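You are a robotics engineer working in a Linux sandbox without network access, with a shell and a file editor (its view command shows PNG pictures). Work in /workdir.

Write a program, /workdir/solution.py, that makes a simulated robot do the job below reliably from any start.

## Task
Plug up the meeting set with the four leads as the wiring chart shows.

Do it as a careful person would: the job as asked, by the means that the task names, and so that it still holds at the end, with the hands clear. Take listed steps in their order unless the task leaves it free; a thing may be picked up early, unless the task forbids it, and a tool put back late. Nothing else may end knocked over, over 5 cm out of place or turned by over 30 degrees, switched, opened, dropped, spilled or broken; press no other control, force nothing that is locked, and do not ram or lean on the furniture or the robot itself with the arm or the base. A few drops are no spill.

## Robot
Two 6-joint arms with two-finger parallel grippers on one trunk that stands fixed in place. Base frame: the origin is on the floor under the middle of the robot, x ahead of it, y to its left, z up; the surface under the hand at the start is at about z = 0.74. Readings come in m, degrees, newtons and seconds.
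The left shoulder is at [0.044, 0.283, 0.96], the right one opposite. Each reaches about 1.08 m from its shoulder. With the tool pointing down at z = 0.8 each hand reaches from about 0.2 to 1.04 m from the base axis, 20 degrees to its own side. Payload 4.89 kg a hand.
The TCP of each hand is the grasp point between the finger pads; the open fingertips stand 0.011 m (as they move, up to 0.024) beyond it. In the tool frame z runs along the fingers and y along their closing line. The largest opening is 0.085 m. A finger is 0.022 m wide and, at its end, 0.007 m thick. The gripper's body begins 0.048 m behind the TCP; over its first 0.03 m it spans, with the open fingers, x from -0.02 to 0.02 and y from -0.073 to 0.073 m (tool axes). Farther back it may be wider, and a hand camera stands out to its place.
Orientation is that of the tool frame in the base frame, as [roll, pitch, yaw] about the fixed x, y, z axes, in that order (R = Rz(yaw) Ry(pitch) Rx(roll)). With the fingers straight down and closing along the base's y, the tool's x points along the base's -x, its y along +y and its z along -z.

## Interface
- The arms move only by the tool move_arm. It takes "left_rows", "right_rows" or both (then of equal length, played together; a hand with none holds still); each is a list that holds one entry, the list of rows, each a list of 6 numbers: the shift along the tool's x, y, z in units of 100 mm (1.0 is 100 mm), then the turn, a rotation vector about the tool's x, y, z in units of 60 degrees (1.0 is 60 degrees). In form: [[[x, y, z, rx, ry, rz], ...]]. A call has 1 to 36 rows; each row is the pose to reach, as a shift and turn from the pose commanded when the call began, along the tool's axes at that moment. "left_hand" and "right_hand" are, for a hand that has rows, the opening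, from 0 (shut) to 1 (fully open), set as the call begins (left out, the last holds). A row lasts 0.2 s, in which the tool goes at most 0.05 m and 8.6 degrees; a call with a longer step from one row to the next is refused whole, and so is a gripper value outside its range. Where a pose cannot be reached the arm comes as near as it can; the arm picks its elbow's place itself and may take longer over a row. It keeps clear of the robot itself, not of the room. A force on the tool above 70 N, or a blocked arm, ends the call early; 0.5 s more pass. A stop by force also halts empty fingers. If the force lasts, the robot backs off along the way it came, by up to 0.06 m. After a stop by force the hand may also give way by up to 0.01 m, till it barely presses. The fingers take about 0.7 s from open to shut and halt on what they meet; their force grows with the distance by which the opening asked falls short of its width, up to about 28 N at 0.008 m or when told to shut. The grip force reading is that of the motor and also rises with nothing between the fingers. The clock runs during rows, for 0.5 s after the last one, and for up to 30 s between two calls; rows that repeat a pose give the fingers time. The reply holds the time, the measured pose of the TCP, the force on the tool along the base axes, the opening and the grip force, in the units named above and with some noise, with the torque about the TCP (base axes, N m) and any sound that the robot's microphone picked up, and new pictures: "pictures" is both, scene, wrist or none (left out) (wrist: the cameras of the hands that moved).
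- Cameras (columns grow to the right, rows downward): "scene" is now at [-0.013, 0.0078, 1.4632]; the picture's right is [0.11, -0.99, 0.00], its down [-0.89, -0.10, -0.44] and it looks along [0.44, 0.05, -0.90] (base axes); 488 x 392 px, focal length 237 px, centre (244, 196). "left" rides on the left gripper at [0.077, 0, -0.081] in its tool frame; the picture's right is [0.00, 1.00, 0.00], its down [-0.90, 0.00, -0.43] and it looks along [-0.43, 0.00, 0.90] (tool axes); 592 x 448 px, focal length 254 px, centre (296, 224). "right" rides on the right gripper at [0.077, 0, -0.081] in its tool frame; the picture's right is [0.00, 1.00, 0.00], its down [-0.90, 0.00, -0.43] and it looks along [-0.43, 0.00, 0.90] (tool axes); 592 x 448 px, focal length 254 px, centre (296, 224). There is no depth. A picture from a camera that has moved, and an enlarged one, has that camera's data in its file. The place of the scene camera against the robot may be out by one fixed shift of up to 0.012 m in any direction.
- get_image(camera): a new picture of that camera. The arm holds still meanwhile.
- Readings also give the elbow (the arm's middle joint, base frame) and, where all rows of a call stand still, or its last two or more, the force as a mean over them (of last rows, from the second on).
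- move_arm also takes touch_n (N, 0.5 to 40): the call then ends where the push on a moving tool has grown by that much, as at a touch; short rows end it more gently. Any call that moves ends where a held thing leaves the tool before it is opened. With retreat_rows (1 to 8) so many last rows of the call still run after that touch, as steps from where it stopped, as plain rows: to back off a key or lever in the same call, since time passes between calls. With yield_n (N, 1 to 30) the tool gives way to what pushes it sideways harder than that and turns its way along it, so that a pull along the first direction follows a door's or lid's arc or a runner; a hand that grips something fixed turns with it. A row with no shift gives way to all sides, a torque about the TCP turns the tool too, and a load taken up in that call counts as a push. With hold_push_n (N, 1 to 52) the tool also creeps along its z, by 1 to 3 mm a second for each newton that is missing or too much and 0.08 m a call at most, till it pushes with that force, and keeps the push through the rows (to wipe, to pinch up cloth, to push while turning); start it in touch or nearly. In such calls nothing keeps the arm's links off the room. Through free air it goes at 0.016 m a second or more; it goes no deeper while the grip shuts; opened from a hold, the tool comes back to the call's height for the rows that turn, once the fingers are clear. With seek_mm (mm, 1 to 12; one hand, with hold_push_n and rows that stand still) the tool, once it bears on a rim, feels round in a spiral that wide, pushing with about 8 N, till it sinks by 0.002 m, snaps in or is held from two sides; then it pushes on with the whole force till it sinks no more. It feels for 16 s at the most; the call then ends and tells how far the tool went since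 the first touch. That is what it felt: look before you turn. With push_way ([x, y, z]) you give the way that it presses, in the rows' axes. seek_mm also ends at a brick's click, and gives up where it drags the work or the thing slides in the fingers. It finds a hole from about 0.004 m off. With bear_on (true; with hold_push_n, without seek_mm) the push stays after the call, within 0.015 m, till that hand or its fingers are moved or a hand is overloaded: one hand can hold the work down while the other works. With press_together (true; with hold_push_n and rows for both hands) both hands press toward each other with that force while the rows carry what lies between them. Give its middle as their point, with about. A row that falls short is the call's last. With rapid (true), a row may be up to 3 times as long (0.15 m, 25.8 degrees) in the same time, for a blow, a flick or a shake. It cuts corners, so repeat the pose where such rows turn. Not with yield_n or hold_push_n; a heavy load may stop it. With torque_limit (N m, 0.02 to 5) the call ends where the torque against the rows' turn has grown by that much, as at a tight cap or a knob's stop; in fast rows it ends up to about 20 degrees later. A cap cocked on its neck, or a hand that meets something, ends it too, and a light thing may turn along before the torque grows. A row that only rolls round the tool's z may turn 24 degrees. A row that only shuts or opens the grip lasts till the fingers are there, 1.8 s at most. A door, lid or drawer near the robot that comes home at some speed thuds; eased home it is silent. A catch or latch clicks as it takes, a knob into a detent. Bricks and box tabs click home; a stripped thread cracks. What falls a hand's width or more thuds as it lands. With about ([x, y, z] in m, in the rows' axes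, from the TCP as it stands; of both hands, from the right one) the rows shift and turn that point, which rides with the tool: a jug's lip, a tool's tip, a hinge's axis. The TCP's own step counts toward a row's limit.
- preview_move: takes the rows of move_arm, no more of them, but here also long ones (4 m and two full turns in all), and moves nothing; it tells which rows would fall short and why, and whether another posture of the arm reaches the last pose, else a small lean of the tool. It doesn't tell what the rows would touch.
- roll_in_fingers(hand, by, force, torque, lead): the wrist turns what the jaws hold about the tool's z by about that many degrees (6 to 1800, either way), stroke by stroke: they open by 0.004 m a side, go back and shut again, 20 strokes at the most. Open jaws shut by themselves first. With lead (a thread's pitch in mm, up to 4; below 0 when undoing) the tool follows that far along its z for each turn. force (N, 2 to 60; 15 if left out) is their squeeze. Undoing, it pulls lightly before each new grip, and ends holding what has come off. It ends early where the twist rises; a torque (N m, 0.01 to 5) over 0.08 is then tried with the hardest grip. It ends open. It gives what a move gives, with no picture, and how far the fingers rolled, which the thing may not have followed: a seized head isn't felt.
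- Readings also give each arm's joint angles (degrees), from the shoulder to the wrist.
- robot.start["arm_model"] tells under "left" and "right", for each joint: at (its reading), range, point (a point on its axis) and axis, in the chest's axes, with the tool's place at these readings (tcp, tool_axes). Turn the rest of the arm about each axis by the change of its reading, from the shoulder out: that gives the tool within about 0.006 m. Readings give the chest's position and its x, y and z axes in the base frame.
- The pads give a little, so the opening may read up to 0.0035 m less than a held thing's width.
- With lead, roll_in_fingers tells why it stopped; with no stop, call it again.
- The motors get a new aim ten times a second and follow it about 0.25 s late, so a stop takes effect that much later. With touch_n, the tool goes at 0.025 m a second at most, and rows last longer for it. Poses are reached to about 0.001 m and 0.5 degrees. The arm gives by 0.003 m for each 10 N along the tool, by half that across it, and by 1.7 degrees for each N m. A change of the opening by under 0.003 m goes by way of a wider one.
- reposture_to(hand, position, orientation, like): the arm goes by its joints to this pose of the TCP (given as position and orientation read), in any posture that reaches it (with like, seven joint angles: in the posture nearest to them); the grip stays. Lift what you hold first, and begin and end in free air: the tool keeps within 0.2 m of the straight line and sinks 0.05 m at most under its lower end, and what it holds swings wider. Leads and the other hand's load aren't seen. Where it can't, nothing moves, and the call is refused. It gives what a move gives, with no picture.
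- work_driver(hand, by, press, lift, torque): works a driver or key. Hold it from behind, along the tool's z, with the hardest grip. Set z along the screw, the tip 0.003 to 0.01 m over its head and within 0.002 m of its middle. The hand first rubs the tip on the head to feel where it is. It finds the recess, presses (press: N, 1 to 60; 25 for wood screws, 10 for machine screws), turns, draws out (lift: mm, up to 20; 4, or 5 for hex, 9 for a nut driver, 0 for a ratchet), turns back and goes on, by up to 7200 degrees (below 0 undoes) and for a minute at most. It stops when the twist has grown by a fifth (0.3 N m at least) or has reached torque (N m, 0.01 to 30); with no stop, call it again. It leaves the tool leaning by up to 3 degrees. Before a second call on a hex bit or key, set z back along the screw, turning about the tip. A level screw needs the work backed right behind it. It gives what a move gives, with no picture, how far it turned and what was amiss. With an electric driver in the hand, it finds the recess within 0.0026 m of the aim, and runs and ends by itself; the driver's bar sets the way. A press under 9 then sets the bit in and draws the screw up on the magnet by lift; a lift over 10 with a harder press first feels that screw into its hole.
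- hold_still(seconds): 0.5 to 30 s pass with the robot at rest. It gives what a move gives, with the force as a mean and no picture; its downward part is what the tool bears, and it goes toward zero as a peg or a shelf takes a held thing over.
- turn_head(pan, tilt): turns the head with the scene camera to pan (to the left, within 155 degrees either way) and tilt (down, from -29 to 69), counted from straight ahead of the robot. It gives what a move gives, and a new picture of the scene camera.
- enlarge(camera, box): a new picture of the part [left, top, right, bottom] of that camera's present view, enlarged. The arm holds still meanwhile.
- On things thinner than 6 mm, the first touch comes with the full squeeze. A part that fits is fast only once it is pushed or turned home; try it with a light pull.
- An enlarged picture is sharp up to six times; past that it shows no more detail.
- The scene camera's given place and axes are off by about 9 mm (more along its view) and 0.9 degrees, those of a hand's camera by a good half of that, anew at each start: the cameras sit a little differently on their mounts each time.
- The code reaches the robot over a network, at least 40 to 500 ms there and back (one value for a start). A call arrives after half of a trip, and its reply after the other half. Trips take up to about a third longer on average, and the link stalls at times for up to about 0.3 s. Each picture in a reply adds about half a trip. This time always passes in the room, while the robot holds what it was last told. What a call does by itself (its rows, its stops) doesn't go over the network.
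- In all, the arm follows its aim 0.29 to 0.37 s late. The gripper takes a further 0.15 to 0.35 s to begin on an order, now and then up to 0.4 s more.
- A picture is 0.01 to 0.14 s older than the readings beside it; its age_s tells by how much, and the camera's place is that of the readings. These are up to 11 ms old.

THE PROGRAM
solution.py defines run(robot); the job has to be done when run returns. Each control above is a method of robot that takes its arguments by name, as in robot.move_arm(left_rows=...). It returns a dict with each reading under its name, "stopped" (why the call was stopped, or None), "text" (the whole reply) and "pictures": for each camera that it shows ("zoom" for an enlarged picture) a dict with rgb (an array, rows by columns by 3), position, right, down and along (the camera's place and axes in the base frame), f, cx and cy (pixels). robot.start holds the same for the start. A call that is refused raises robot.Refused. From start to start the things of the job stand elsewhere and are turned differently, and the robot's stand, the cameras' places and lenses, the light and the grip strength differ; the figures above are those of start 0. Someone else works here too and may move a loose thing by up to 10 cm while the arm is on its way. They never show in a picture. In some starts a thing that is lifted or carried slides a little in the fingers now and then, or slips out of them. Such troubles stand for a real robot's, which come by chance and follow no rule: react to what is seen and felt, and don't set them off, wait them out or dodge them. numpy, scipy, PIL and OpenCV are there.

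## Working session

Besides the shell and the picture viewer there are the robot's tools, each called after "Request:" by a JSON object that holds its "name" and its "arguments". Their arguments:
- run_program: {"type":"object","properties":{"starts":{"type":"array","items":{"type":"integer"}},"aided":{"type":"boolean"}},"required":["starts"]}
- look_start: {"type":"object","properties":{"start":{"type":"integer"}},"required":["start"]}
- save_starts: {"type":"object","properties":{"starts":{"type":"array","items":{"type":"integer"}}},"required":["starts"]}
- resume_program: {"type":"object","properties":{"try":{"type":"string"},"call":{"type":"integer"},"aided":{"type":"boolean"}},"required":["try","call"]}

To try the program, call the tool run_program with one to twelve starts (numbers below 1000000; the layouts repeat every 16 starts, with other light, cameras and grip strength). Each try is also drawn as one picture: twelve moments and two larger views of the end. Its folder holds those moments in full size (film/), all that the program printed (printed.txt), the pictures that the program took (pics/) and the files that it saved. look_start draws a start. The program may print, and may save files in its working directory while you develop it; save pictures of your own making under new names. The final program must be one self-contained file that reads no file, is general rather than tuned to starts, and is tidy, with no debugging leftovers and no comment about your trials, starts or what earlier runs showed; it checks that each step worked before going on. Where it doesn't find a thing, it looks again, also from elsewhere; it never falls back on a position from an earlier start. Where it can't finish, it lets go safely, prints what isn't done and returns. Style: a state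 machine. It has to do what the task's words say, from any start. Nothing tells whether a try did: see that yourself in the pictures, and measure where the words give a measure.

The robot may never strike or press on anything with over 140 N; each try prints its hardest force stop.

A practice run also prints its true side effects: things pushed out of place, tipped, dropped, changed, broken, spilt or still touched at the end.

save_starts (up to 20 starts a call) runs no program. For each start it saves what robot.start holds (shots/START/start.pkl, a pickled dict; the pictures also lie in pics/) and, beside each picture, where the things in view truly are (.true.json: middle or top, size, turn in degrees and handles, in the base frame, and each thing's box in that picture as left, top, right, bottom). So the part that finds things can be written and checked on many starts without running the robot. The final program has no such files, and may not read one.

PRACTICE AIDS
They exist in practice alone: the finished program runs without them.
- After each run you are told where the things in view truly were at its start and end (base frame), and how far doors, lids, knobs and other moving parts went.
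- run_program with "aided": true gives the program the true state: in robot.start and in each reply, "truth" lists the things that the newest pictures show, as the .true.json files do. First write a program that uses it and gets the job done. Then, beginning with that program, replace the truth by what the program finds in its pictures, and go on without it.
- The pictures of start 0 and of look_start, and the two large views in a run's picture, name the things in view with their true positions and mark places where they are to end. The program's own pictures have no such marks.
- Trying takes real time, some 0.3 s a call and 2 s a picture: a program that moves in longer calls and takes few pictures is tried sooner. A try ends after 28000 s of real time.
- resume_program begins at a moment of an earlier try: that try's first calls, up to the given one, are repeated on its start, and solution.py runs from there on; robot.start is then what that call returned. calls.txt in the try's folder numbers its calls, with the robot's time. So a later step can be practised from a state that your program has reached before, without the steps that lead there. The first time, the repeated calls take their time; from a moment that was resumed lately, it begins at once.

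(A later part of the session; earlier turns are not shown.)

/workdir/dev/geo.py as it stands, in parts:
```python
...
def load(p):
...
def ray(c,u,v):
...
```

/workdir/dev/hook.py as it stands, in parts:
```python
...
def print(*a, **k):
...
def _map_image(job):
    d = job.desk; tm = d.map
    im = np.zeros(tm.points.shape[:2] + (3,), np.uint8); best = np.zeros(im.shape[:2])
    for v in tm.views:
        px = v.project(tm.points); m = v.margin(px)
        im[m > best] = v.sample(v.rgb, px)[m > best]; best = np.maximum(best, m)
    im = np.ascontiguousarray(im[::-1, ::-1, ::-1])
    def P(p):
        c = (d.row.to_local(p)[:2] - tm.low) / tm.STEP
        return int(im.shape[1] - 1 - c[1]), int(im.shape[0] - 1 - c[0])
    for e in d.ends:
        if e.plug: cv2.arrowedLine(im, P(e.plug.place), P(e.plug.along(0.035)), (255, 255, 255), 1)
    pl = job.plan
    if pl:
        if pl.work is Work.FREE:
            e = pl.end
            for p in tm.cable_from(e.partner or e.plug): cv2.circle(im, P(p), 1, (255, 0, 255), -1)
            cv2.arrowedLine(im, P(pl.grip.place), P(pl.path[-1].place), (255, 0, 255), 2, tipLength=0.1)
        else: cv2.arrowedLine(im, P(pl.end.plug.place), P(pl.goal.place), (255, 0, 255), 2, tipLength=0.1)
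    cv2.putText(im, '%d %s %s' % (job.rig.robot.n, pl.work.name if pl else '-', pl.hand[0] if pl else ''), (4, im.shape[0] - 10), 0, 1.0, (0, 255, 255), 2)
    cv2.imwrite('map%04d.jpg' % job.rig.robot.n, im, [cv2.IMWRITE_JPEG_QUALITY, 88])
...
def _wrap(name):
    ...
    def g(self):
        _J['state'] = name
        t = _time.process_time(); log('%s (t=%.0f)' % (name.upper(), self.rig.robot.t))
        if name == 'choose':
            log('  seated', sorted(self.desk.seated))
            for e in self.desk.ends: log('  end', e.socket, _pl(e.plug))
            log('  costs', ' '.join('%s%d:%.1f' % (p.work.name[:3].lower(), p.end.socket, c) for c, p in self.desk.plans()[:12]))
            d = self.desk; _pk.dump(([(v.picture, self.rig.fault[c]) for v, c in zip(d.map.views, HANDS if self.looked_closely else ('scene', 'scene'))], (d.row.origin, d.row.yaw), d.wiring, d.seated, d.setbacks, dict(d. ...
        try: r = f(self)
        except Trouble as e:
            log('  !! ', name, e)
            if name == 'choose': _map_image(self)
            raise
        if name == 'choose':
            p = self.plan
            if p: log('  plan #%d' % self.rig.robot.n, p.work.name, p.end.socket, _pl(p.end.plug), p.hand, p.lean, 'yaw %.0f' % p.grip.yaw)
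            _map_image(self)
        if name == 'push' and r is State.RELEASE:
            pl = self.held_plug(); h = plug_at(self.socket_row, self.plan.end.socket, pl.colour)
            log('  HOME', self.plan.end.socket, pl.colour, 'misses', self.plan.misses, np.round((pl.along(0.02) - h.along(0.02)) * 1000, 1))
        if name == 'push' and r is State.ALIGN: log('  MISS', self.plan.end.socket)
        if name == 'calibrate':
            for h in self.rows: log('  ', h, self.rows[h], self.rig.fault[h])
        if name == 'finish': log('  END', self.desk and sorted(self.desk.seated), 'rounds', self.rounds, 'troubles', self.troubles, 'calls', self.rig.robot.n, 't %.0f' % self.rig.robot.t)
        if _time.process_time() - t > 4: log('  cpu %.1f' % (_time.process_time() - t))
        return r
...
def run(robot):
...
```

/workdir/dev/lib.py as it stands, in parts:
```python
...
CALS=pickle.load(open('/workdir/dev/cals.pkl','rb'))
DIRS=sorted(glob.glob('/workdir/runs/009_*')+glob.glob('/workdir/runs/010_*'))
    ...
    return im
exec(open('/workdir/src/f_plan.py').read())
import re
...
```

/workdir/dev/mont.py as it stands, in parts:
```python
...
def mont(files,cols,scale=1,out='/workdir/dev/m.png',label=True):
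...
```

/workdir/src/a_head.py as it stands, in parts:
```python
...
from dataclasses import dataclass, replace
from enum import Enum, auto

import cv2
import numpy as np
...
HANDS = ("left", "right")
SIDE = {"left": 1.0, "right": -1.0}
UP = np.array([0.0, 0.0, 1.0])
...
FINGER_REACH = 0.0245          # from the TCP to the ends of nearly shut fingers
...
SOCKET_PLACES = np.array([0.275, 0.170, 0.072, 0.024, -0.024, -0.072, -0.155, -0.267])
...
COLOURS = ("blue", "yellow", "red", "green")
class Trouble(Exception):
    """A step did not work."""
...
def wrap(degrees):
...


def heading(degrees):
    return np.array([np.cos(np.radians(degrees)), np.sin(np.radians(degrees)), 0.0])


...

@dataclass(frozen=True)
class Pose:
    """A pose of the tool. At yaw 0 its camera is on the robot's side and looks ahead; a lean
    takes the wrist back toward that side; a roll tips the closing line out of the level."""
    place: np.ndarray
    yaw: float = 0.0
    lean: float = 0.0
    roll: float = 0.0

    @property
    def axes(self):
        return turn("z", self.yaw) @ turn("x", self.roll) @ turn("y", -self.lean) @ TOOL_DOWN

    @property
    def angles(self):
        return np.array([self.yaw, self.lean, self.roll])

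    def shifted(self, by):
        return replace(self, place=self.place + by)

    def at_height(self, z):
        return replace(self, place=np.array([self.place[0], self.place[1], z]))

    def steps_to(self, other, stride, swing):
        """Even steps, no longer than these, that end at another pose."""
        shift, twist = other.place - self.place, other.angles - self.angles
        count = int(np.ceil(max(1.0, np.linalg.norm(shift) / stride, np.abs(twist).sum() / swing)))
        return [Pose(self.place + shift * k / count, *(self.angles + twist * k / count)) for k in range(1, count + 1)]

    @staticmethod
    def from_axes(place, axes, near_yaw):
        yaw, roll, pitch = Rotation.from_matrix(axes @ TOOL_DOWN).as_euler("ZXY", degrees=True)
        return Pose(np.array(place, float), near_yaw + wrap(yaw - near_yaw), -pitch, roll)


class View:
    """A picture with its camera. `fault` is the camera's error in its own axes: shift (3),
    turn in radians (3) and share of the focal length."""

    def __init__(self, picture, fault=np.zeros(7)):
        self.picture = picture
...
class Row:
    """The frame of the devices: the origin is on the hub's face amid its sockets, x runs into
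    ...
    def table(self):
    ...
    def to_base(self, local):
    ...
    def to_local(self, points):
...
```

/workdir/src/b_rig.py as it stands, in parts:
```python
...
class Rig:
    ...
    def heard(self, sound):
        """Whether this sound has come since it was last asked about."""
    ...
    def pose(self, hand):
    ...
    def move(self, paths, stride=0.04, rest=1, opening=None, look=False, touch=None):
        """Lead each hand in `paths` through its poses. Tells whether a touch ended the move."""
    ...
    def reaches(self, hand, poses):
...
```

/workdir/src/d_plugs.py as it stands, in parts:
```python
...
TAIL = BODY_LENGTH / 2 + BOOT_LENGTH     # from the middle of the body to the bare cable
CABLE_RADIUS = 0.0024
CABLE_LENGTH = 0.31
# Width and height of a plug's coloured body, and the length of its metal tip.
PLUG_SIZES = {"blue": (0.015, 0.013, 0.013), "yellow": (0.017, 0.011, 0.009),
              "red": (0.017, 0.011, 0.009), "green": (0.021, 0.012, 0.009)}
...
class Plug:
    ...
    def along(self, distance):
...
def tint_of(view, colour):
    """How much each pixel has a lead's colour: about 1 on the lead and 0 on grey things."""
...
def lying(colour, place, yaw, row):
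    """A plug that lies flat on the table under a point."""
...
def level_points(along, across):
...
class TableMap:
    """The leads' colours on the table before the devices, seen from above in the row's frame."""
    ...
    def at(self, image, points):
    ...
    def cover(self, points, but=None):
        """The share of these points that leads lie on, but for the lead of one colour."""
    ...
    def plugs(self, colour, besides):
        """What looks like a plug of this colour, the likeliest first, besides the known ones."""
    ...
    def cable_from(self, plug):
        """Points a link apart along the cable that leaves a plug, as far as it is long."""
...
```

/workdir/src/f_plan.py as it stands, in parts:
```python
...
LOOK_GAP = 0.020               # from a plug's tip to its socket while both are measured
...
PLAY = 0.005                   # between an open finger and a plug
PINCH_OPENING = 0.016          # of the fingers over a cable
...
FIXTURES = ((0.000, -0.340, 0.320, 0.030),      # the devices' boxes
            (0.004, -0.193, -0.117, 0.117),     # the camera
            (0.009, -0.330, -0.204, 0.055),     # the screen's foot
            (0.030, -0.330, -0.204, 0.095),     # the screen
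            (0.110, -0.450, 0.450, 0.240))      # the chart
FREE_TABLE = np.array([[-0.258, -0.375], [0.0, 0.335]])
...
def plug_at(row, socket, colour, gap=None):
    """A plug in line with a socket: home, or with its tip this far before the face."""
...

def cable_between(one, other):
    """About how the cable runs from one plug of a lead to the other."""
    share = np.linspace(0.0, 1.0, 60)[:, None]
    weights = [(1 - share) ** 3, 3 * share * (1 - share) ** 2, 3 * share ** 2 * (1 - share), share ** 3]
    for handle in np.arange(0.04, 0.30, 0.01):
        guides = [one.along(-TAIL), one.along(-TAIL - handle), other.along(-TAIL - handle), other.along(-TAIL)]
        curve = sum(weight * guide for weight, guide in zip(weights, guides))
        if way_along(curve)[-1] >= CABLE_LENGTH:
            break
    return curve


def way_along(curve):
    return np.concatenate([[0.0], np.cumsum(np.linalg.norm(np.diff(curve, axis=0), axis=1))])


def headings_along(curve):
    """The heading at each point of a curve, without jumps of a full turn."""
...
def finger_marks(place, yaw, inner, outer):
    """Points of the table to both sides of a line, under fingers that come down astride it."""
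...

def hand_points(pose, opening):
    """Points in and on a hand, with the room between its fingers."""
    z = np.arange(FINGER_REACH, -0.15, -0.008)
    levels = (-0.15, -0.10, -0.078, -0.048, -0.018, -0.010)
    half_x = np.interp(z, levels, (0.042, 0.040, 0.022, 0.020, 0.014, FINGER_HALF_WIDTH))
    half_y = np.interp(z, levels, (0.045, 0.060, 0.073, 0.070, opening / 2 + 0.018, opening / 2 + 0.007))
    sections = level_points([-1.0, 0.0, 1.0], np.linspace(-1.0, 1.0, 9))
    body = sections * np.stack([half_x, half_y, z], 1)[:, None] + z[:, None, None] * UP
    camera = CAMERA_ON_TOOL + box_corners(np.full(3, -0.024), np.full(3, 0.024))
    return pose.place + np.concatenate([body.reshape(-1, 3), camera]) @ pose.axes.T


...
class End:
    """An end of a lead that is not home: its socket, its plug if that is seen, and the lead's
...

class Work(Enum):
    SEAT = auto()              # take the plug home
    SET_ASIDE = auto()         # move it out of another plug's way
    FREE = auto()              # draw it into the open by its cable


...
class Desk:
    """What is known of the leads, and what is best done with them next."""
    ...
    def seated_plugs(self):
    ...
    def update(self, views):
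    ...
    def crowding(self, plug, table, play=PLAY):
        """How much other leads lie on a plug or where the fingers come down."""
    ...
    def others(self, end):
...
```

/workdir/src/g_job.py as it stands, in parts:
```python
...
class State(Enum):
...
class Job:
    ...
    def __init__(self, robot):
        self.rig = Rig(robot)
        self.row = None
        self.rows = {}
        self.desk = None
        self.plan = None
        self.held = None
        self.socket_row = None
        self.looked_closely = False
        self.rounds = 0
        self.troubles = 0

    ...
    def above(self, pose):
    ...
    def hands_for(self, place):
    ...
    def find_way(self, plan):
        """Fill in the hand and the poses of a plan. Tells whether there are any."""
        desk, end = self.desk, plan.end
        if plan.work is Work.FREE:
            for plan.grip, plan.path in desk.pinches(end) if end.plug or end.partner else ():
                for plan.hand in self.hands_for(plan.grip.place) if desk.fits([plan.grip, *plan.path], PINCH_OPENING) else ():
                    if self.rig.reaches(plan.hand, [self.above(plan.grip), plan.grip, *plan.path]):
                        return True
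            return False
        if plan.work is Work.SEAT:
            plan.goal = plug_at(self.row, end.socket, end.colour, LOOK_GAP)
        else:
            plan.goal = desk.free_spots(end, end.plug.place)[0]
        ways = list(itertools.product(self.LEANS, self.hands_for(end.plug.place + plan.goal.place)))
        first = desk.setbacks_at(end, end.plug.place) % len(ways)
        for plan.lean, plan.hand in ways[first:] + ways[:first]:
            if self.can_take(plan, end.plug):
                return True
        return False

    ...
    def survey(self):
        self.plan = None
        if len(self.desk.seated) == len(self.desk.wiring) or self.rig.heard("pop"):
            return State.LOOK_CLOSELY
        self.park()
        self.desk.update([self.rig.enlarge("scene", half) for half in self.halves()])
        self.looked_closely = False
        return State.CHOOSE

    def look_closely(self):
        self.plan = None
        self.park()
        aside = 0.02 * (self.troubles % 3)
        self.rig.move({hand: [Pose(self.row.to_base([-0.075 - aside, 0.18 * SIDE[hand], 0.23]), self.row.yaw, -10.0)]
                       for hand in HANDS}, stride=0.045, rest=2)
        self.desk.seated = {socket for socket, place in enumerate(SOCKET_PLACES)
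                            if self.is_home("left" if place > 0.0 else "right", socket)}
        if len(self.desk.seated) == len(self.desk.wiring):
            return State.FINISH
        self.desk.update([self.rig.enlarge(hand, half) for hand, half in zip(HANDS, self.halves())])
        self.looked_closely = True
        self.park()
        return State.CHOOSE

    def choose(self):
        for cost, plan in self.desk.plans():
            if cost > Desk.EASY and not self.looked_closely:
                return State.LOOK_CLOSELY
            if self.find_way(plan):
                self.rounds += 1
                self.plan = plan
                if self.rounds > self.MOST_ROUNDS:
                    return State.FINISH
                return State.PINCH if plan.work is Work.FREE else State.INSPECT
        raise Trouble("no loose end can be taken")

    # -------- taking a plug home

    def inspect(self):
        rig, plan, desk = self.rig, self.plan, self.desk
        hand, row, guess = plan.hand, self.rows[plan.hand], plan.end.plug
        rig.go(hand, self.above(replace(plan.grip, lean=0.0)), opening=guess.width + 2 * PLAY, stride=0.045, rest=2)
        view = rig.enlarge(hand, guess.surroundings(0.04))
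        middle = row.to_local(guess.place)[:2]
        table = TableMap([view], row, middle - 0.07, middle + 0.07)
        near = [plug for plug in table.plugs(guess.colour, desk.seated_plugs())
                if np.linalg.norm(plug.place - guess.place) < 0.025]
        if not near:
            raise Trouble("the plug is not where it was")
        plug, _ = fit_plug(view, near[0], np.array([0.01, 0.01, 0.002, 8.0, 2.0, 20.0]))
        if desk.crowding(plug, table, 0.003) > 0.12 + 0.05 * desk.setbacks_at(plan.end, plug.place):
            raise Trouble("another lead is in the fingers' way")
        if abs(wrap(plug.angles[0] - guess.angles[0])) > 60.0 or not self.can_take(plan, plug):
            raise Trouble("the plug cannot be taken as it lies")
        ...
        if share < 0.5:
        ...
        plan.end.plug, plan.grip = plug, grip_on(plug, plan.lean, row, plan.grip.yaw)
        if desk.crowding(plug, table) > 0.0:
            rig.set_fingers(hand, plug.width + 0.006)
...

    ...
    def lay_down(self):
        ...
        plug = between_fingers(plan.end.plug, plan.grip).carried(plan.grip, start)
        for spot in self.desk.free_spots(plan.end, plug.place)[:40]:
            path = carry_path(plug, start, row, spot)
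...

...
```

View /workdir/dev/m.png

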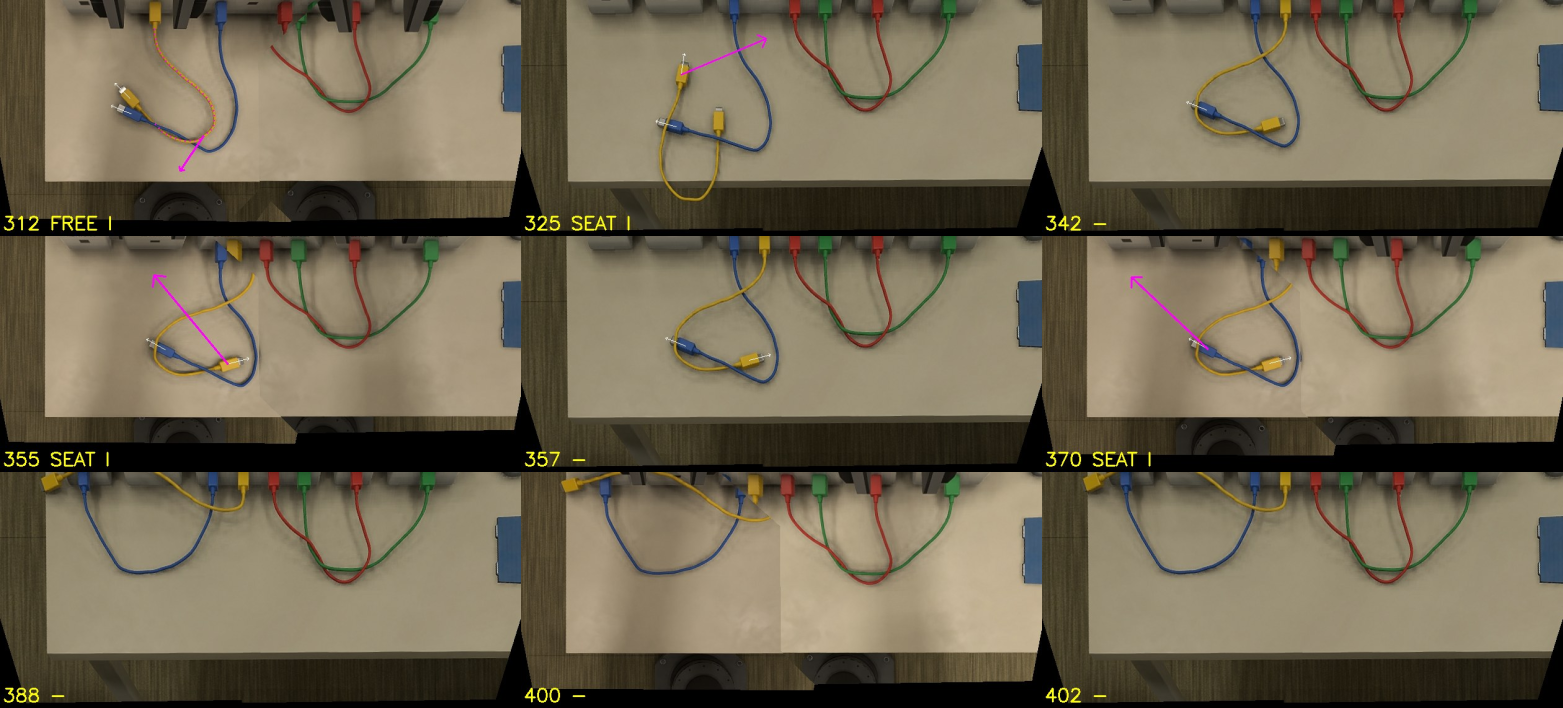

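```bash
cd /workdir && cat >> dev/lib.py <<'EOF'
def desk_of(f):
    views,row,wiring,seated,setbacks,moves=pickle.load(open(f,'rb'))
    d=Desk(Row(*row),wiring); d.seated=set(seated); d.setbacks=setbacks; d.moves=Counter(moves)
    d.update([View(*v) for v in views]); return d
def tint_image(tm):
    im=np.zeros(tm.points.shape[:2]+(3,))
    for c,k in zip(COLOURS,[(255,80,0),(0,255,255),(0,0,255),(0,255,0)]): im+=tm.tints[c][...,None]*k
    return np.ascontiguousarray(np.clip(im,0,255).astype(np.uint8)[::-1,::-1])
EOF
cd dev && python3 - <<'EOF'
from lib import *
d=desk_of(sorted(glob.glob('/workdir/runs/014_start3/desk032*.pkl'))[0])
v=d.map.views[0]
print([(d.row.to_local(p.place),p.angles) for p in d.map.plugs('yellow',d.seated_plugs())])
t=tint_of(v,'yellow')
mont([v.rgb[:,:,::-1],cv2.cvtColor((t*255).astype(np.uint8),cv2.COLOR_GRAY2BGR),tint_image(d.map)[:,:488]],3,1.2)
EOF
```

```text
[(array([-0.102 ,  0.16  , -0.0265]), array([-7.5,  0. ,  0. ])), (array([-0.175 ,  0.1   , -0.0265]), array([0., 0., 0.]))]
```

View /workdir/dev/m.png

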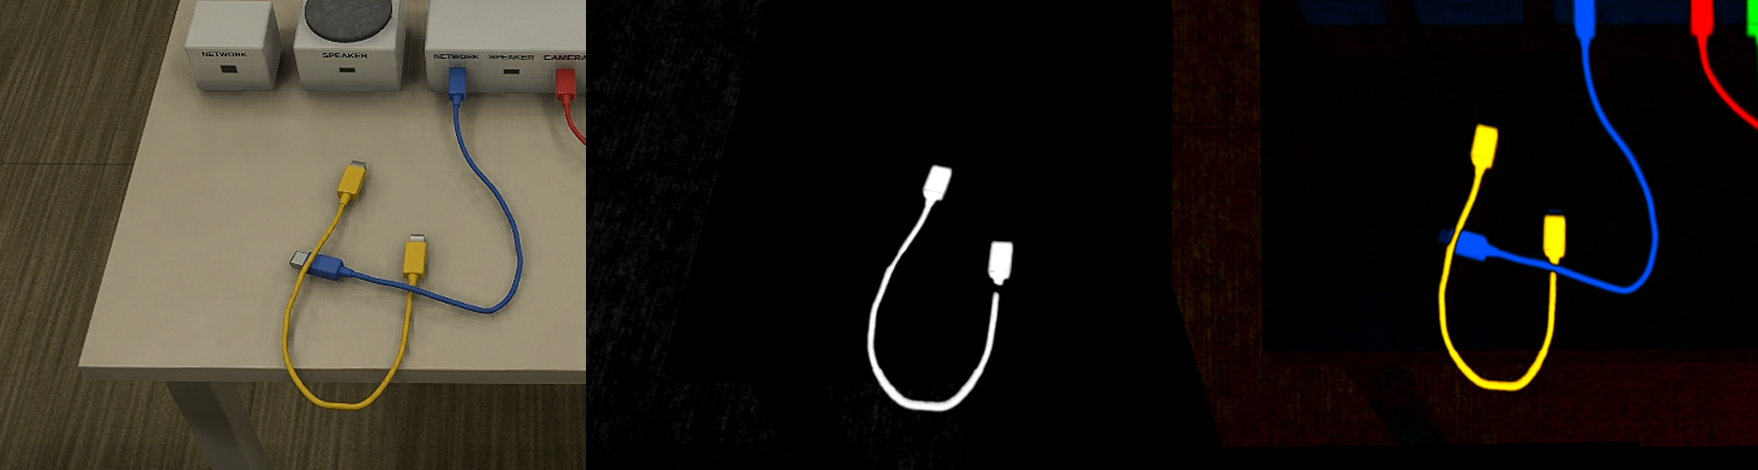

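```bash
cd /workdir && python3 - <<'EOF'
s=open('src/d_plugs.py').read()
s=s.replace("CABLE_LENGTH = 0.31","CABLE_LENGTH = 0.33")
open('src/d_plugs.py','w').write(s)
s=open('src/f_plan.py').read()
a=s.index("def cable_between(");b=s.index("def way_along(")
s=s[:a]+'''def bent_cable(start, place, side, yaw=None):
    """How a springy cable runs that leaves the plug `start`, curls to one side (1 is the left)
    and ends in a plug at `place`, which is free to turn unless its yaw is given. Gives points
    along the cable and that plug's heading."""
    links = np.append(np.full(22, CABLE_LENGTH / 22), TAIL)
    root, first = start.along(-TAIL), start.angles[0] + 180.0

    def misses(angles):
        reach = root + links @ heading(angles).T - place
        clamp = 0.0 if yaw is None else wrap(angles[-1] - yaw)
        return np.concatenate([np.diff(angles, prepend=first), 10000.0 * reach[:2], [clamp]])

    angles = least_squares(misses, first - side * np.linspace(0.0, 180.0, len(links)), method="lm", ftol=1e-4).x
    halves = np.repeat((links * heading(angles)).T[:-1] / 2, 2, axis=0)
    return root + np.cumsum(np.vstack([np.zeros(3), halves]), 0), angles[-1]


def gaps_between(points, others):
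    """For each point, the level distance to the nearest of the others."""
    return np.linalg.norm(points[:, None, :2] - others[:, :2], axis=2).min(1)


'''+s[b:]
a=s.index("class Work(Enum)")
s=s[:a]+'''@dataclass
class Lead:
    """A lead as it lies, or as it is foreseen to lie once more of its plugs are home."""
    plugs: dict                # by socket
    loose: frozenset           # the sockets whose plugs are not home
    cable: np.ndarray          # from its left plug to its right one
    doubt: float = 0.0         # how far it may lie from there


class Work(Enum):
    SEAT = auto()              # take the plug home
    SET_ASIDE = auto()         # move it out of another plug's way
    FREE = auto()              # draw it into the open by its cable


@dataclass
class Plan:
    work: Work
    end: End
    grip: Pose = None
    path: list = None
    goal: Plug = None
    hand: str = None
    lean: float = 0.0
    misses: int = 0


def shading(row, socket, place):
    """From 0 to 1: how much a plug that is home keeps the fingers from one on the table."""
    x, y, _ = row.to_local(place)
    return float(np.interp(abs(y - SOCKET_PLACES[socket]), (0.028, 0.040), (1, 0)) * np.interp(x, (-0.105, -0.075), (0, 1)))


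def hindrance(row, plug, doubt, other):
    """How much another lead is in the way of the fingers that take a plug."""
    body = np.array([plug.along(k) for k in (-0.012, 0.0, 0.012)])
    doubt += other.doubt
    cost = np.interp(gaps_between(body, other.cable).min(), (0.013, 0.024 + doubt), (1.5, 0.0))
    for socket, its in other.plugs.items():
        if socket in other.loose:
            cost += np.interp(gaps_between(body, its.place[None]).min(), (0.024, 0.034 + doubt), (2.0, 0.0))
        else:
            cost += 3.0 * shading(row, socket, plug.place)
    return cost


def after_seating(row, lead, socket):
    """How a lead will lie once this plug of it is home too."""
    colour, other = lead.plugs[socket].colour, sum(lead.plugs) - socket
    home, partner = plug_at(row, socket, colour), lead.plugs[other]
    side = 1.0 if other < socket else -1.0
    if other not in lead.loose:
        cable, _ = bent_cable(home, partner.place, side, row.yaw)
        return Lead({socket: home, other: partner}, frozenset(), cable[::-int(side)], 0.006)
    origin, start, gap = row.to_local([home.place, lead.plugs[socket].place, partner.place])[:, :2]
    gap = gap - origin
    gap += np.interp(np.linalg.norm(gap), (0.10, 0.20), (0.33, 0.08)) * (origin - start)
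    gap[1] = side * max(side * gap[1], 0.065)
    place = row.to_base([*(origin + gap * min(1.0, 0.29 / np.linalg.norm(gap))), 0.0])
    cable, yaw = bent_cable(home, place, side)
    return Lead({socket: home, other: lying(colour, place, yaw, row)}, frozenset([other]), cable[::-int(side)], 0.012)


class Desk:
    """What is known of the leads, and what is best done with them next."""
    EASY = 1.2

    def __init__(self, row, wiring):
        self.row, self.wiring = row, wiring
        self.seated = set()
        self.map = None
        self.ends = []
        self.leads = {}
        self.setbacks = []
        self.moves = Counter()

    def seated_plugs(self):
        return [plug_at(self.row, socket, self.wiring[socket]) for socket in self.seated]

    def update(self, views):
        """Find the loose plugs and the cables. `leads` then holds, for each lead whose plugs are
        both seen, how it lies and will lie, by the set of its sockets that are still empty."""
        self.map = TableMap(views, self.row)
        self.ends, self.leads = [], {}
        for colour in COLOURS:
            pair = [k for k, wanted in enumerate(self.wiring) if wanted == colour]
            free = [k for k in pair if k not in self.seated]
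            loose = [plug for plug in self.map.plugs(colour, self.seated_plugs()) if self.on_table(plug.place)][:len(free)]
            if loose and len(free) == 2:
                headings = headings_along(self.map.cable_from(loose[0]))
                free = free if headings[-1] > headings[0] else free[::-1]
            plugs = {k: plug_at(self.row, k, colour) for k in pair if k in self.seated} | dict(zip(free, loose))
            self.ends += [End(colour, k, plugs.get(k), plugs.get(sum(pair) - k), sum(pair) - k) for k in free]
            if len(plugs) == 2:
                cable = self.map.cable_from(plugs[pair[0]]) if pair[1] in free else self.map.cable_from(plugs[pair[1]])[::-1]
                stages = [Lead(plugs, frozenset(free), cable)]
                for stage in stages:
                    stages += [after_seating(self.row, stage, k) for k in stage.loose]
                self.leads[colour] = {stage.loose: stage for stage in stages}

    def on_table(self, point):
        local = self.row.to_local(point)[:2]
        return bool(np.all((local > FREE_TABLE[0]) & (local < FREE_TABLE[1])))

    def clear(self, points, margin=0.002):
        """Whether these points keep off the devices and out from under the plugs that are home."""
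        seated = [(-TAIL - 0.022, *(SOCKET_PLACES[k] + PLUG_SIZES[self.wiring[k]][0] * np.array([-0.5, 0.5])), 0.007)
                  for k in self.seated]
        front, right, left, top = np.array([*FIXTURES, *seated]).T
        x, y, z = self.row.to_local(points).T[..., None]
        return not np.any((x > front - margin) & (y > right - margin) & (y < left + margin) & (z < top + margin))

    def fits(self, poses, opening):
        """Whether a hand can go through these poses."""
        steps = [step for one, other in zip(poses, poses[1:]) for step in one.steps_to(other, 0.02, 15.0)]
        return all(self.clear(hand_points(pose, opening)) for pose in (poses[0], *steps))

    def note_setback(self, plan):
        self.setbacks.append((plan.work is Work.FREE, plan.end.socket, plan.grip.place))

    def setbacks_at(self, end, place, by_cable=False):
        return sum(by_cable == was_cable and end.socket == socket and np.linalg.norm((place - there)[:2]) < 0.02
                   for was_cable, socket, there in self.setbacks)

    def taking_cost(self, end):
        beside, over = crowding(end.plug, self.map, PLAY)
        return 7.0 * beside + 20.0 * over + 1.1 * self.setbacks_at(end, end.plug.place)

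    def order_costs(self):
        """For each empty socket: how troublesome the rest of the job will be if it is done next."""
        def stage(colour, empty):
            return frozenset(k for k in empty if self.wiring[k] == colour)

        @cache
        def own_cost(socket, loose):
            lead = self.leads[self.wiring[socket]][loose]
            other = sum(lead.plugs) - socket
            place = lead.plugs[socket].place
            if other not in loose:
                return 3.0 * shading(self.row, other, place) + 1.5 * (not self.on_table(place))
            gap = self.row.to_local(lead.plugs[other].place)[1] - SOCKET_PLACES[socket]
            return np.interp(gap * np.sign(socket - other), (0.0, 0.06, 0.11, 0.27, 0.36), (2.5, 0.6, 0.0, 0.0, 1.2))

        @cache
        def cost_from(socket, loose, colour, its_loose):
            stages = self.leads[self.wiring[socket]]
            lead, now, other = stages[loose], stages[max(stages, key=len)], self.leads[colour][its_loose]
            way = 1 if socket == min(lead.plugs) else -1
            cable = lead.cable[::way]
            on_top = other.doubt or self.map.at(self.map.tints[colour], now.cable).max() > 0.45
            crossing = way_along(cable)[gaps_between(cable, other.cable) < 0.008].min(initial=1.0)
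            dragging = np.interp(crossing, (0.08, 0.30), (1.3 if its_loose else 0.3, 0.0)) if on_top else 0.0
            return hindrance(self.row, lead.plugs[socket], lead.doubt, other) + dragging + 0.25 * (len(its_loose) == 1)

        @cache
        def total(socket, empty):
            loose = stage(self.wiring[socket], empty)
            rest = empty - {socket}
            return (own_cost(socket, loose) + min((total(k, rest) for k in rest), default=0.0)
                    + sum(cost_from(socket, loose, colour, stage(colour, empty))
                          for colour in self.leads if colour != self.wiring[socket]))

        empty = frozenset(end.socket for end in self.ends if end.colour in self.leads)
        return {socket: total(socket, empty) for socket in empty}

    def easy_plans(self):
        """Plugs that can be taken home as they lie, each after those that it would bury."""
        order = self.order_costs()
        ready = [end for end in self.ends if end.socket in order and self.taking_cost(end) < self.EASY]
        for end in sorted(ready, key=lambda end: order[end.socket] + self.taking_cost(end)):
            for other in ready:
                if other.colour != end.colour and self.moves[other.socket] < 2 and shading(self.row, end.socket, other.plug.place) > 0.4:
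                    yield Plan(Work.SET_ASIDE, other)
            yield Plan(Work.SEAT, end)

    def hard_plans(self):
        """Everything else that could be done, the most promising first."""
        options = [(self.taking_cost(end), Plan(Work.SEAT, end)) for end in self.ends if end.plug]
        for end in self.ends:
            options += [(1.7 + 0.7 * self.moves[end.socket] + 12.0 * rest, Plan(Work.FREE, end, grip, path))
                        for rest, grip, path in self.pinches(end)]
        return [plan for _, plan in sorted(options, key=lambda option: option[0])]

    def free_spots(self, end, start):
        """Places to lay an end's plug on where it can be taken again, the best first, each with
        the way that its cable will run."""
        partner = end.partner or plug_at(self.row, end.partner_socket, end.colour)
        anchor = self.row.to_local(partner.place)
        clearing = level_points(np.linspace(-0.03, 0.03, 13), np.linspace(-0.03, 0.03, 13))
        done = [stages[frozenset()] for colour, stages in self.leads.items() if colour != end.colour]
        spots = []
        for x, y in itertools.product(np.arange(-0.17, -0.06, 0.02), np.arange(-0.32, 0.30, 0.015)):
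            spot = lying(end.colour, self.row.to_base([x, y, 0.0]), self.row.yaw, self.row)
            gap = end.outward * (y - anchor[1])
            if gap > 0.04 and np.hypot(x - anchor[0], gap) < 0.26:
                cost = (25.0 * self.map.cover(spot.place + clearing, but=end.colour)
                        + sum(hindrance(self.row, spot, 0.012, lead) for lead in done)
                        + 10.0 * np.linalg.norm((spot.place - start)[:2]) + 25.0 * max(0.0, 0.085 - gap))
                spots.append((cost, spot.place))
        for _, place in sorted(spots, key=lambda item: item[0])[:25]:
            cable, yaw = bent_cable(partner, place, end.outward)
            yield lying(end.colour, place, yaw, self.row), cable

    def pinches(self, end):
        """Ways to draw an end's plug into the open: the length of cable beyond the fingers, the
        pose that pinches it and the poses that follow."""
        if not (end.partner or end.plug):
            return
        cable = self.map.cable_from(end.partner) if end.partner else self.map.cable_from(end.plug)[::-1]
        way, headings = way_along(cable), headings_along(cable)
        length = CABLE_LENGTH
        if end.plug:
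            misses = gaps_between(cable, end.plug.along(-TAIL)[None])
            length = way[misses.argmin()] + misses.min() if misses.min() < 0.04 else length
        _, laid = next(self.free_spots(end, cable[-1]), (None, cable))
        laid_way, laid_headings = way_along(laid), headings_along(laid)
        low = self.row.table + FINGER_REACH + 0.0008
        for k in np.flatnonzero((way > 0.10) & (way < length - 0.010)):
            place, rest = cable[k], length - way[k]
            own = self.map.at(self.map.tints[end.colour], cable[k - 1:k + 2]).min()
            beside = self.map.cover(finger_marks(place, headings[k], 0.0055, PINCH_OPENING / 2 + 0.008))
            across = self.map.cover(cable[k - 2:k + 3], but=end.colour)
            if own < 0.4 or beside > 0.02 or across or not self.on_table(place) or self.setbacks_at(end, place, True):
                continue
            j = np.abs(laid_way[-1] - laid_way - rest).argmin()
            swing = (laid_headings[j] - laid_headings[0]) - (headings[k] - headings[0])
            swing += wrap(laid_headings[j] - headings[k] - swing)
            yaw = wrap(2.0 * headings[k] + swing) / 2 - swing / 2
            high = low + (0.035 if end.plug else np.clip(rest, 0.035, 0.4 * way[k]))
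            grip, goal = Pose(place, yaw).at_height(low), Pose(laid[j], yaw + swing).at_height(low + 0.003)
            drawn = grip.shifted(0.008 * UP - 0.035 * heading(headings[k]))
            path = [grip.shifted(0.006 * UP), drawn, drawn.at_height(high), goal.at_height(high), goal]
            slack = max(0.8 * way[k], np.linalg.norm(place - cable[0]))
            yield rest, grip, [tethered(pose, cable[0], slack) for pose in path]


'''
s=s.replace('''def hand_points(''','''def crowding(plug, table, play):
    """The shares of the places beside a plug, where the fingers come down, and of its top that
    other leads lie on."""
    marks = finger_marks(plug.place, plug.angles[0], plug.width / 2 + 0.002, plug.width / 2 + play + 0.008)
    top = plug.to_base(level_points(np.linspace(-0.014, 0.020, 12), np.linspace(-0.006, 0.006, 5)))
    return table.cover(marks, but=plug.colour), table.cover(top, but=plug.colour)


def tethered(pose, root, length):
    """The pose, brought in so that its fingertips are no farther than this from a point."""
    span = pose.place - FINGER_REACH * UP - root
    level = np.sqrt(max(length ** 2 - span[2] ** 2, 0.0))
    return pose.shifted(span * [1.0, 1.0, 0.0] * min(0.0, level / np.linalg.norm(span[:2]) - 1.0))


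def hand_points(''')
open('src/f_plan.py','w').write(s)

s=open('src/a_head.py').read()
s=s.replace("np.sin(np.radians(degrees)), 0.0])","np.sin(np.radians(degrees)), 0.0 * degrees])")
s=s.replace("from enum import Enum, auto\n","from enum import Enum, auto\nfrom functools import cache\n")
open('src/a_head.py','w').write(s)

s=open('src/g_job.py').read()
a=s.index("        if plan.work is Work.FREE:\n            for plan.grip");b=s.index("        ways = list(itertools.product(self.LEANS")
s=s[:a]+'''        if plan.work is Work.FREE:
            for plan.hand in self.hands_for(plan.grip.place) if desk.fits([plan.grip, *plan.path], PINCH_OPENING) else ():
                if self.rig.reaches(plan.hand, [self.above(plan.grip), plan.grip, *plan.path]):
                    return True
            return False
        if plan.work is Work.SEAT:
            plan.goal = plug_at(self.row, end.socket, end.colour, LOOK_GAP)
        else:
            plan.goal, _ = next(desk.free_spots(end, end.plug.place), (end.plug, None))
'''+s[b:]
a=s.index("    def choose(self):");b=s.index("    # -------- taking a plug home")
s=s[:a]+'''    def choose(self):
        plans = itertools.chain(self.desk.easy_plans(), self.desk.hard_plans() if self.looked_closely else ())
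        self.plan = next(filter(self.find_way, plans), None)
        if not self.plan and not self.looked_closely:
            return State.LOOK_CLOSELY
        if not self.plan:
            raise Trouble("no loose end can be taken")
        self.rounds += 1
        if self.rounds > self.MOST_ROUNDS:
            return State.FINISH
        return State.PINCH if self.plan.work is Work.FREE else State.INSPECT

'''+s[b:]
s=s.replace('''        if len(self.desk.seated) == len(self.desk.wiring) or self.rig.heard("pop"):
''','''        self.in_doubt |= self.rig.heard("pop")
        if self.in_doubt or len(self.desk.seated) == len(self.desk.wiring):
''')
s=s.replace("        self.looked_closely = False\n        self.rounds = 0","        self.looked_closely = False\n        self.in_doubt = False\n        self.rounds = 0")
s=s.replace('''        aside = 0.02 * (self.troubles % 3)
        self.rig.move({hand: [Pose(self.row.to_base([-0.075 - aside, 0.18 * SIDE[hand], 0.23]), self.row.yaw, -10.0)]''','''        aside = 0.17 + 0.025 * (self.troubles % 3)
        self.rig.move({hand: [Pose(self.row.to_base([-0.05, aside * SIDE[hand], 0.26]), self.row.yaw, -10.0)]''')
s=s.replace('''"right", socket)}
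''','''"right", socket)}
        self.in_doubt = False
''')
s=s.replace('''        if desk.crowding(plug, table, 0.003) > 0.12 + 0.05 * desk.setbacks_at(plan.end, plug.place):
''','''        beside, over = crowding(plug, table, 0.003)
        if beside > 0.33 or over > 0.06:
''')
s=s.replace("if desk.crowding(plug, table) > 0.0:","if any(crowding(plug, table, PLAY)):")
s=s.replace("for spot in self.desk.free_spots(plan.end, plug.place)[:40]:","for spot, _ in self.desk.free_spots(plan.end, plug.place):")
open('src/g_job.py','w').write(s)

s=open('dev/hook.py').read()
s=s.replace("' '.join('%s%d:%.1f' % (p.work.name[:3].lower(), p.end.socket, c) for c, p in self.desk.plans()[:12])","{k: round(float(v), 1) for k, v in self.desk.order_costs().items()}, 'taking', {e.socket: round(self.desk.taking_cost(e), 1) for e in self.desk.ends if e.plug}")
s=s.replace("    pl = job.plan\n","""    pl = job.plan
    if pl and pl.work is Work.SEAT and pl.end.colour in d.leads:
        st = d.leads[pl.end.colour]; nx = st[max(st, key=len) - {pl.end.socket}]
        for p in nx.cable: cv2.circle(im, P(p), 1, (255, 255, 255), -1)
        for k in nx.loose: cv2.circle(im, P(nx.plugs[k].place), 7, (255, 255, 255), 1)
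""")
open('dev/hook.py','w').write(s)
EOF
./build.sh hook && cd dev && cat > t_order.py <<'EOF'
from lib import *
W=('blue','yellow','blue','yellow','red','green','red','green')
ims=[]
for d in DIRS:
    n=int(d.split('start')[1]); t=time.time()
    vs=[View(load(sorted(glob.glob(d+'/pics/*%s.png'%h))[-1]),CALS[d,h][0]) for h in HANDS]
    row=Row(*CALS[d,'left'][1:]); k=Desk(row,W); k.update(vs); t1=time.time()
    oc=k.order_costs()
    print(n%16,{a:round(float(b),1) for a,b in sorted(oc.items())},[round(k.taking_cost(e),1) for e in sorted(k.ends,key=lambda e:e.socket) if e.plug],[(p.work.name,p.end.socket) for p in k.easy_plans()][:2],'%.1f %.1f'%(t1-t,time.time()-t1))
EOF
python3 t_order.py
```

```text
1589 solution.py
0 {0: 4.4, 1: 10.0, 2: 6.6, 3: 7.1, 4: 10.3, 5: 7.6, 6: 9.1, 7: 4.9} [0.0, 0.0, 0.0, 0.0, 0.0, 0.3, 0.0, 0.0] [('SEAT', 0), ('SEAT', 7)] 2.4 0.2
1 {0: 5.9, 1: 13.3, 2: 7.4, 3: 9.0, 4: 7.5, 5: 8.9, 6: 9.5, 7: 7.3} [0.0, 0.0, 0.0, 0.0, 0.0, 0.0, 0.0, 0.0] [('SET_ASIDE', 1), ('SEAT', 0)] 2.4 0.2
2 {0: 6.6, 1: 13.1, 2: 8.9, 3: 7.1, 4: 7.1, 5: 10.9, 6: 12.1, 7: 8.2} [0.0, 0.0, 0.0, 0.0, 0.0, 1.2, 0.0, 0.0] [('SET_ASIDE', 1), ('SEAT', 0)] 2.4 0.2
3 {0: 5.0, 1: 11.0, 2: 7.4, 3: 6.4, 4: 8.9, 5: 5.5, 6: 11.3, 7: 5.0} [0.0, 0.0, 0.0, 0.0, 0.0, 0.0, 0.0, 0.0] [('SEAT', 0), ('SEAT', 7)] 2.4 0.2
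4 {0: 12.3, 1: 11.4, 2: 13.4, 3: 11.0, 4: 11.3, 5: 13.1, 6: 11.0, 7: 11.3} [0.0, 0.0, 0.0, 0.0, 0.0, 0.0, 0.0, 0.0] [('SET_ASIDE', 2), ('SEAT', 3)] 2.4 0.2
5 {0: 10.8, 1: 13.1, 2: 10.8, 3: 7.5, 4: 7.5, 5: 9.9, 6: 12.7, 7: 8.2} [0.0, 0.0, 0.0, 0.0, 0.0, 0.0, 0.0, 0.0] [('SET_ASIDE', 5), ('SEAT', 3)] 2.3 0.2
6 {0: 8.1, 1: 7.1, 2: 5.6, 3: 3.9, 4: 3.9, 5: 9.1, 6: 6.4, 7: 7.2} [0.0, 0.0, 0.0, 0.0, 0.0, 0.0, 0.0, 0.0] [('SEAT', 3), ('SET_ASIDE', 5)] 2.3 0.2
7 {0: 9.7, 1: 15.0, 2: 11.6, 3: 9.7, 4: 13.6, 5: 10.1, 6: 15.4, 7: 9.7} [0.0, 0.0, 0.0, 0.0, 0.0, 0.0, 0.0, 0.0] [('SET_ASIDE', 2), ('SEAT', 3)] 2.4 0.2
8 {0: 9.2, 1: 13.0, 2: 10.4, 3: 11.9, 4: 10.6, 5: 13.2, 6: 12.7, 7: 15.1} [0.0, 0.0, 0.0, 0.0, 0.0, 0.0, 0.0, 0.1] [('SEAT', 0), ('SEAT', 2)] 2.4 0.2
9 {0: 9.2, 1: 13.4, 2: 10.1, 3: 12.6, 4: 10.9, 5: 10.4, 6: 9.8, 7: 8.5} [0.0, 0.0, 0.0, 0.0, 0.0, 0.0, 0.0, 0.0] [('SEAT', 7), ('SET_ASIDE', 1)] 2.4 0.2
10 {0: 2.2, 1: 8.8, 2: 2.6, 3: 3.9, 4: 6.5, 5: 3.0, 6: 9.8, 7: 2.2} [0.0, 0.0, 0.0, 0.0, 1.0, 0.0, 1.3, 0.0] [('SEAT', 0), ('SEAT', 7)] 2.4 0.2
11 {0: 8.6, 1: 16.2, 2: 10.2, 3: 11.1, 4: 8.6, 5: 14.1, 6: 9.1, 7: 11.9} [0.0, 0.0, 0.0, 0.0, 0.0, 0.0, 0.0, 0.0] [('SET_ASIDE', 1), ('SEAT', 0)] 2.3 0.2
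12 {0: 5.8, 1: 6.7, 2: 6.6, 3: 10.8, 4: 8.3, 5: 7.5, 6: 12.4, 7: 5.8} [0.0, 0.0, 0.0, 0.1, 0.0, 0.0, 0.0, 0.0] [('SEAT', 0), ('SET_ASIDE', 6)] 2.4 0.2
13 {0: 8.9, 1: 13.8, 2: 9.9, 3: 9.0, 4: 11.1, 5: 9.4, 6: 15.3, 7: 8.9} [0.0, 0.0, 0.0, 0.0, 0.3, 0.0, 0.0, 0.0] [('SET_ASIDE', 1), ('SEAT', 0)] 2.4 0.2
14 {0: 5.0, 1: 7.0, 2: 5.5, 3: 8.4, 4: 5.7, 5: 7.1, 6: 6.9, 7: 5.0} [0.0, 0.0, 0.0, 0.0, 0.0, 0.0, 0.0, 1.0] [('SEAT', 0), ('SET_ASIDE', 3)] 2.4 0.2
15 {0: 8.1, 1: 11.6, 2: 8.3, 3: 8.7, 4: 9.5, 5: 10.1, 6: 15.2, 7: 8.1} [0.0, 0.0, 0.0, 0.0, 0.0, 0.0, 0.0, 0.0] [('SEAT', 0), ('SEAT', 7)] 2.7 0.2
```

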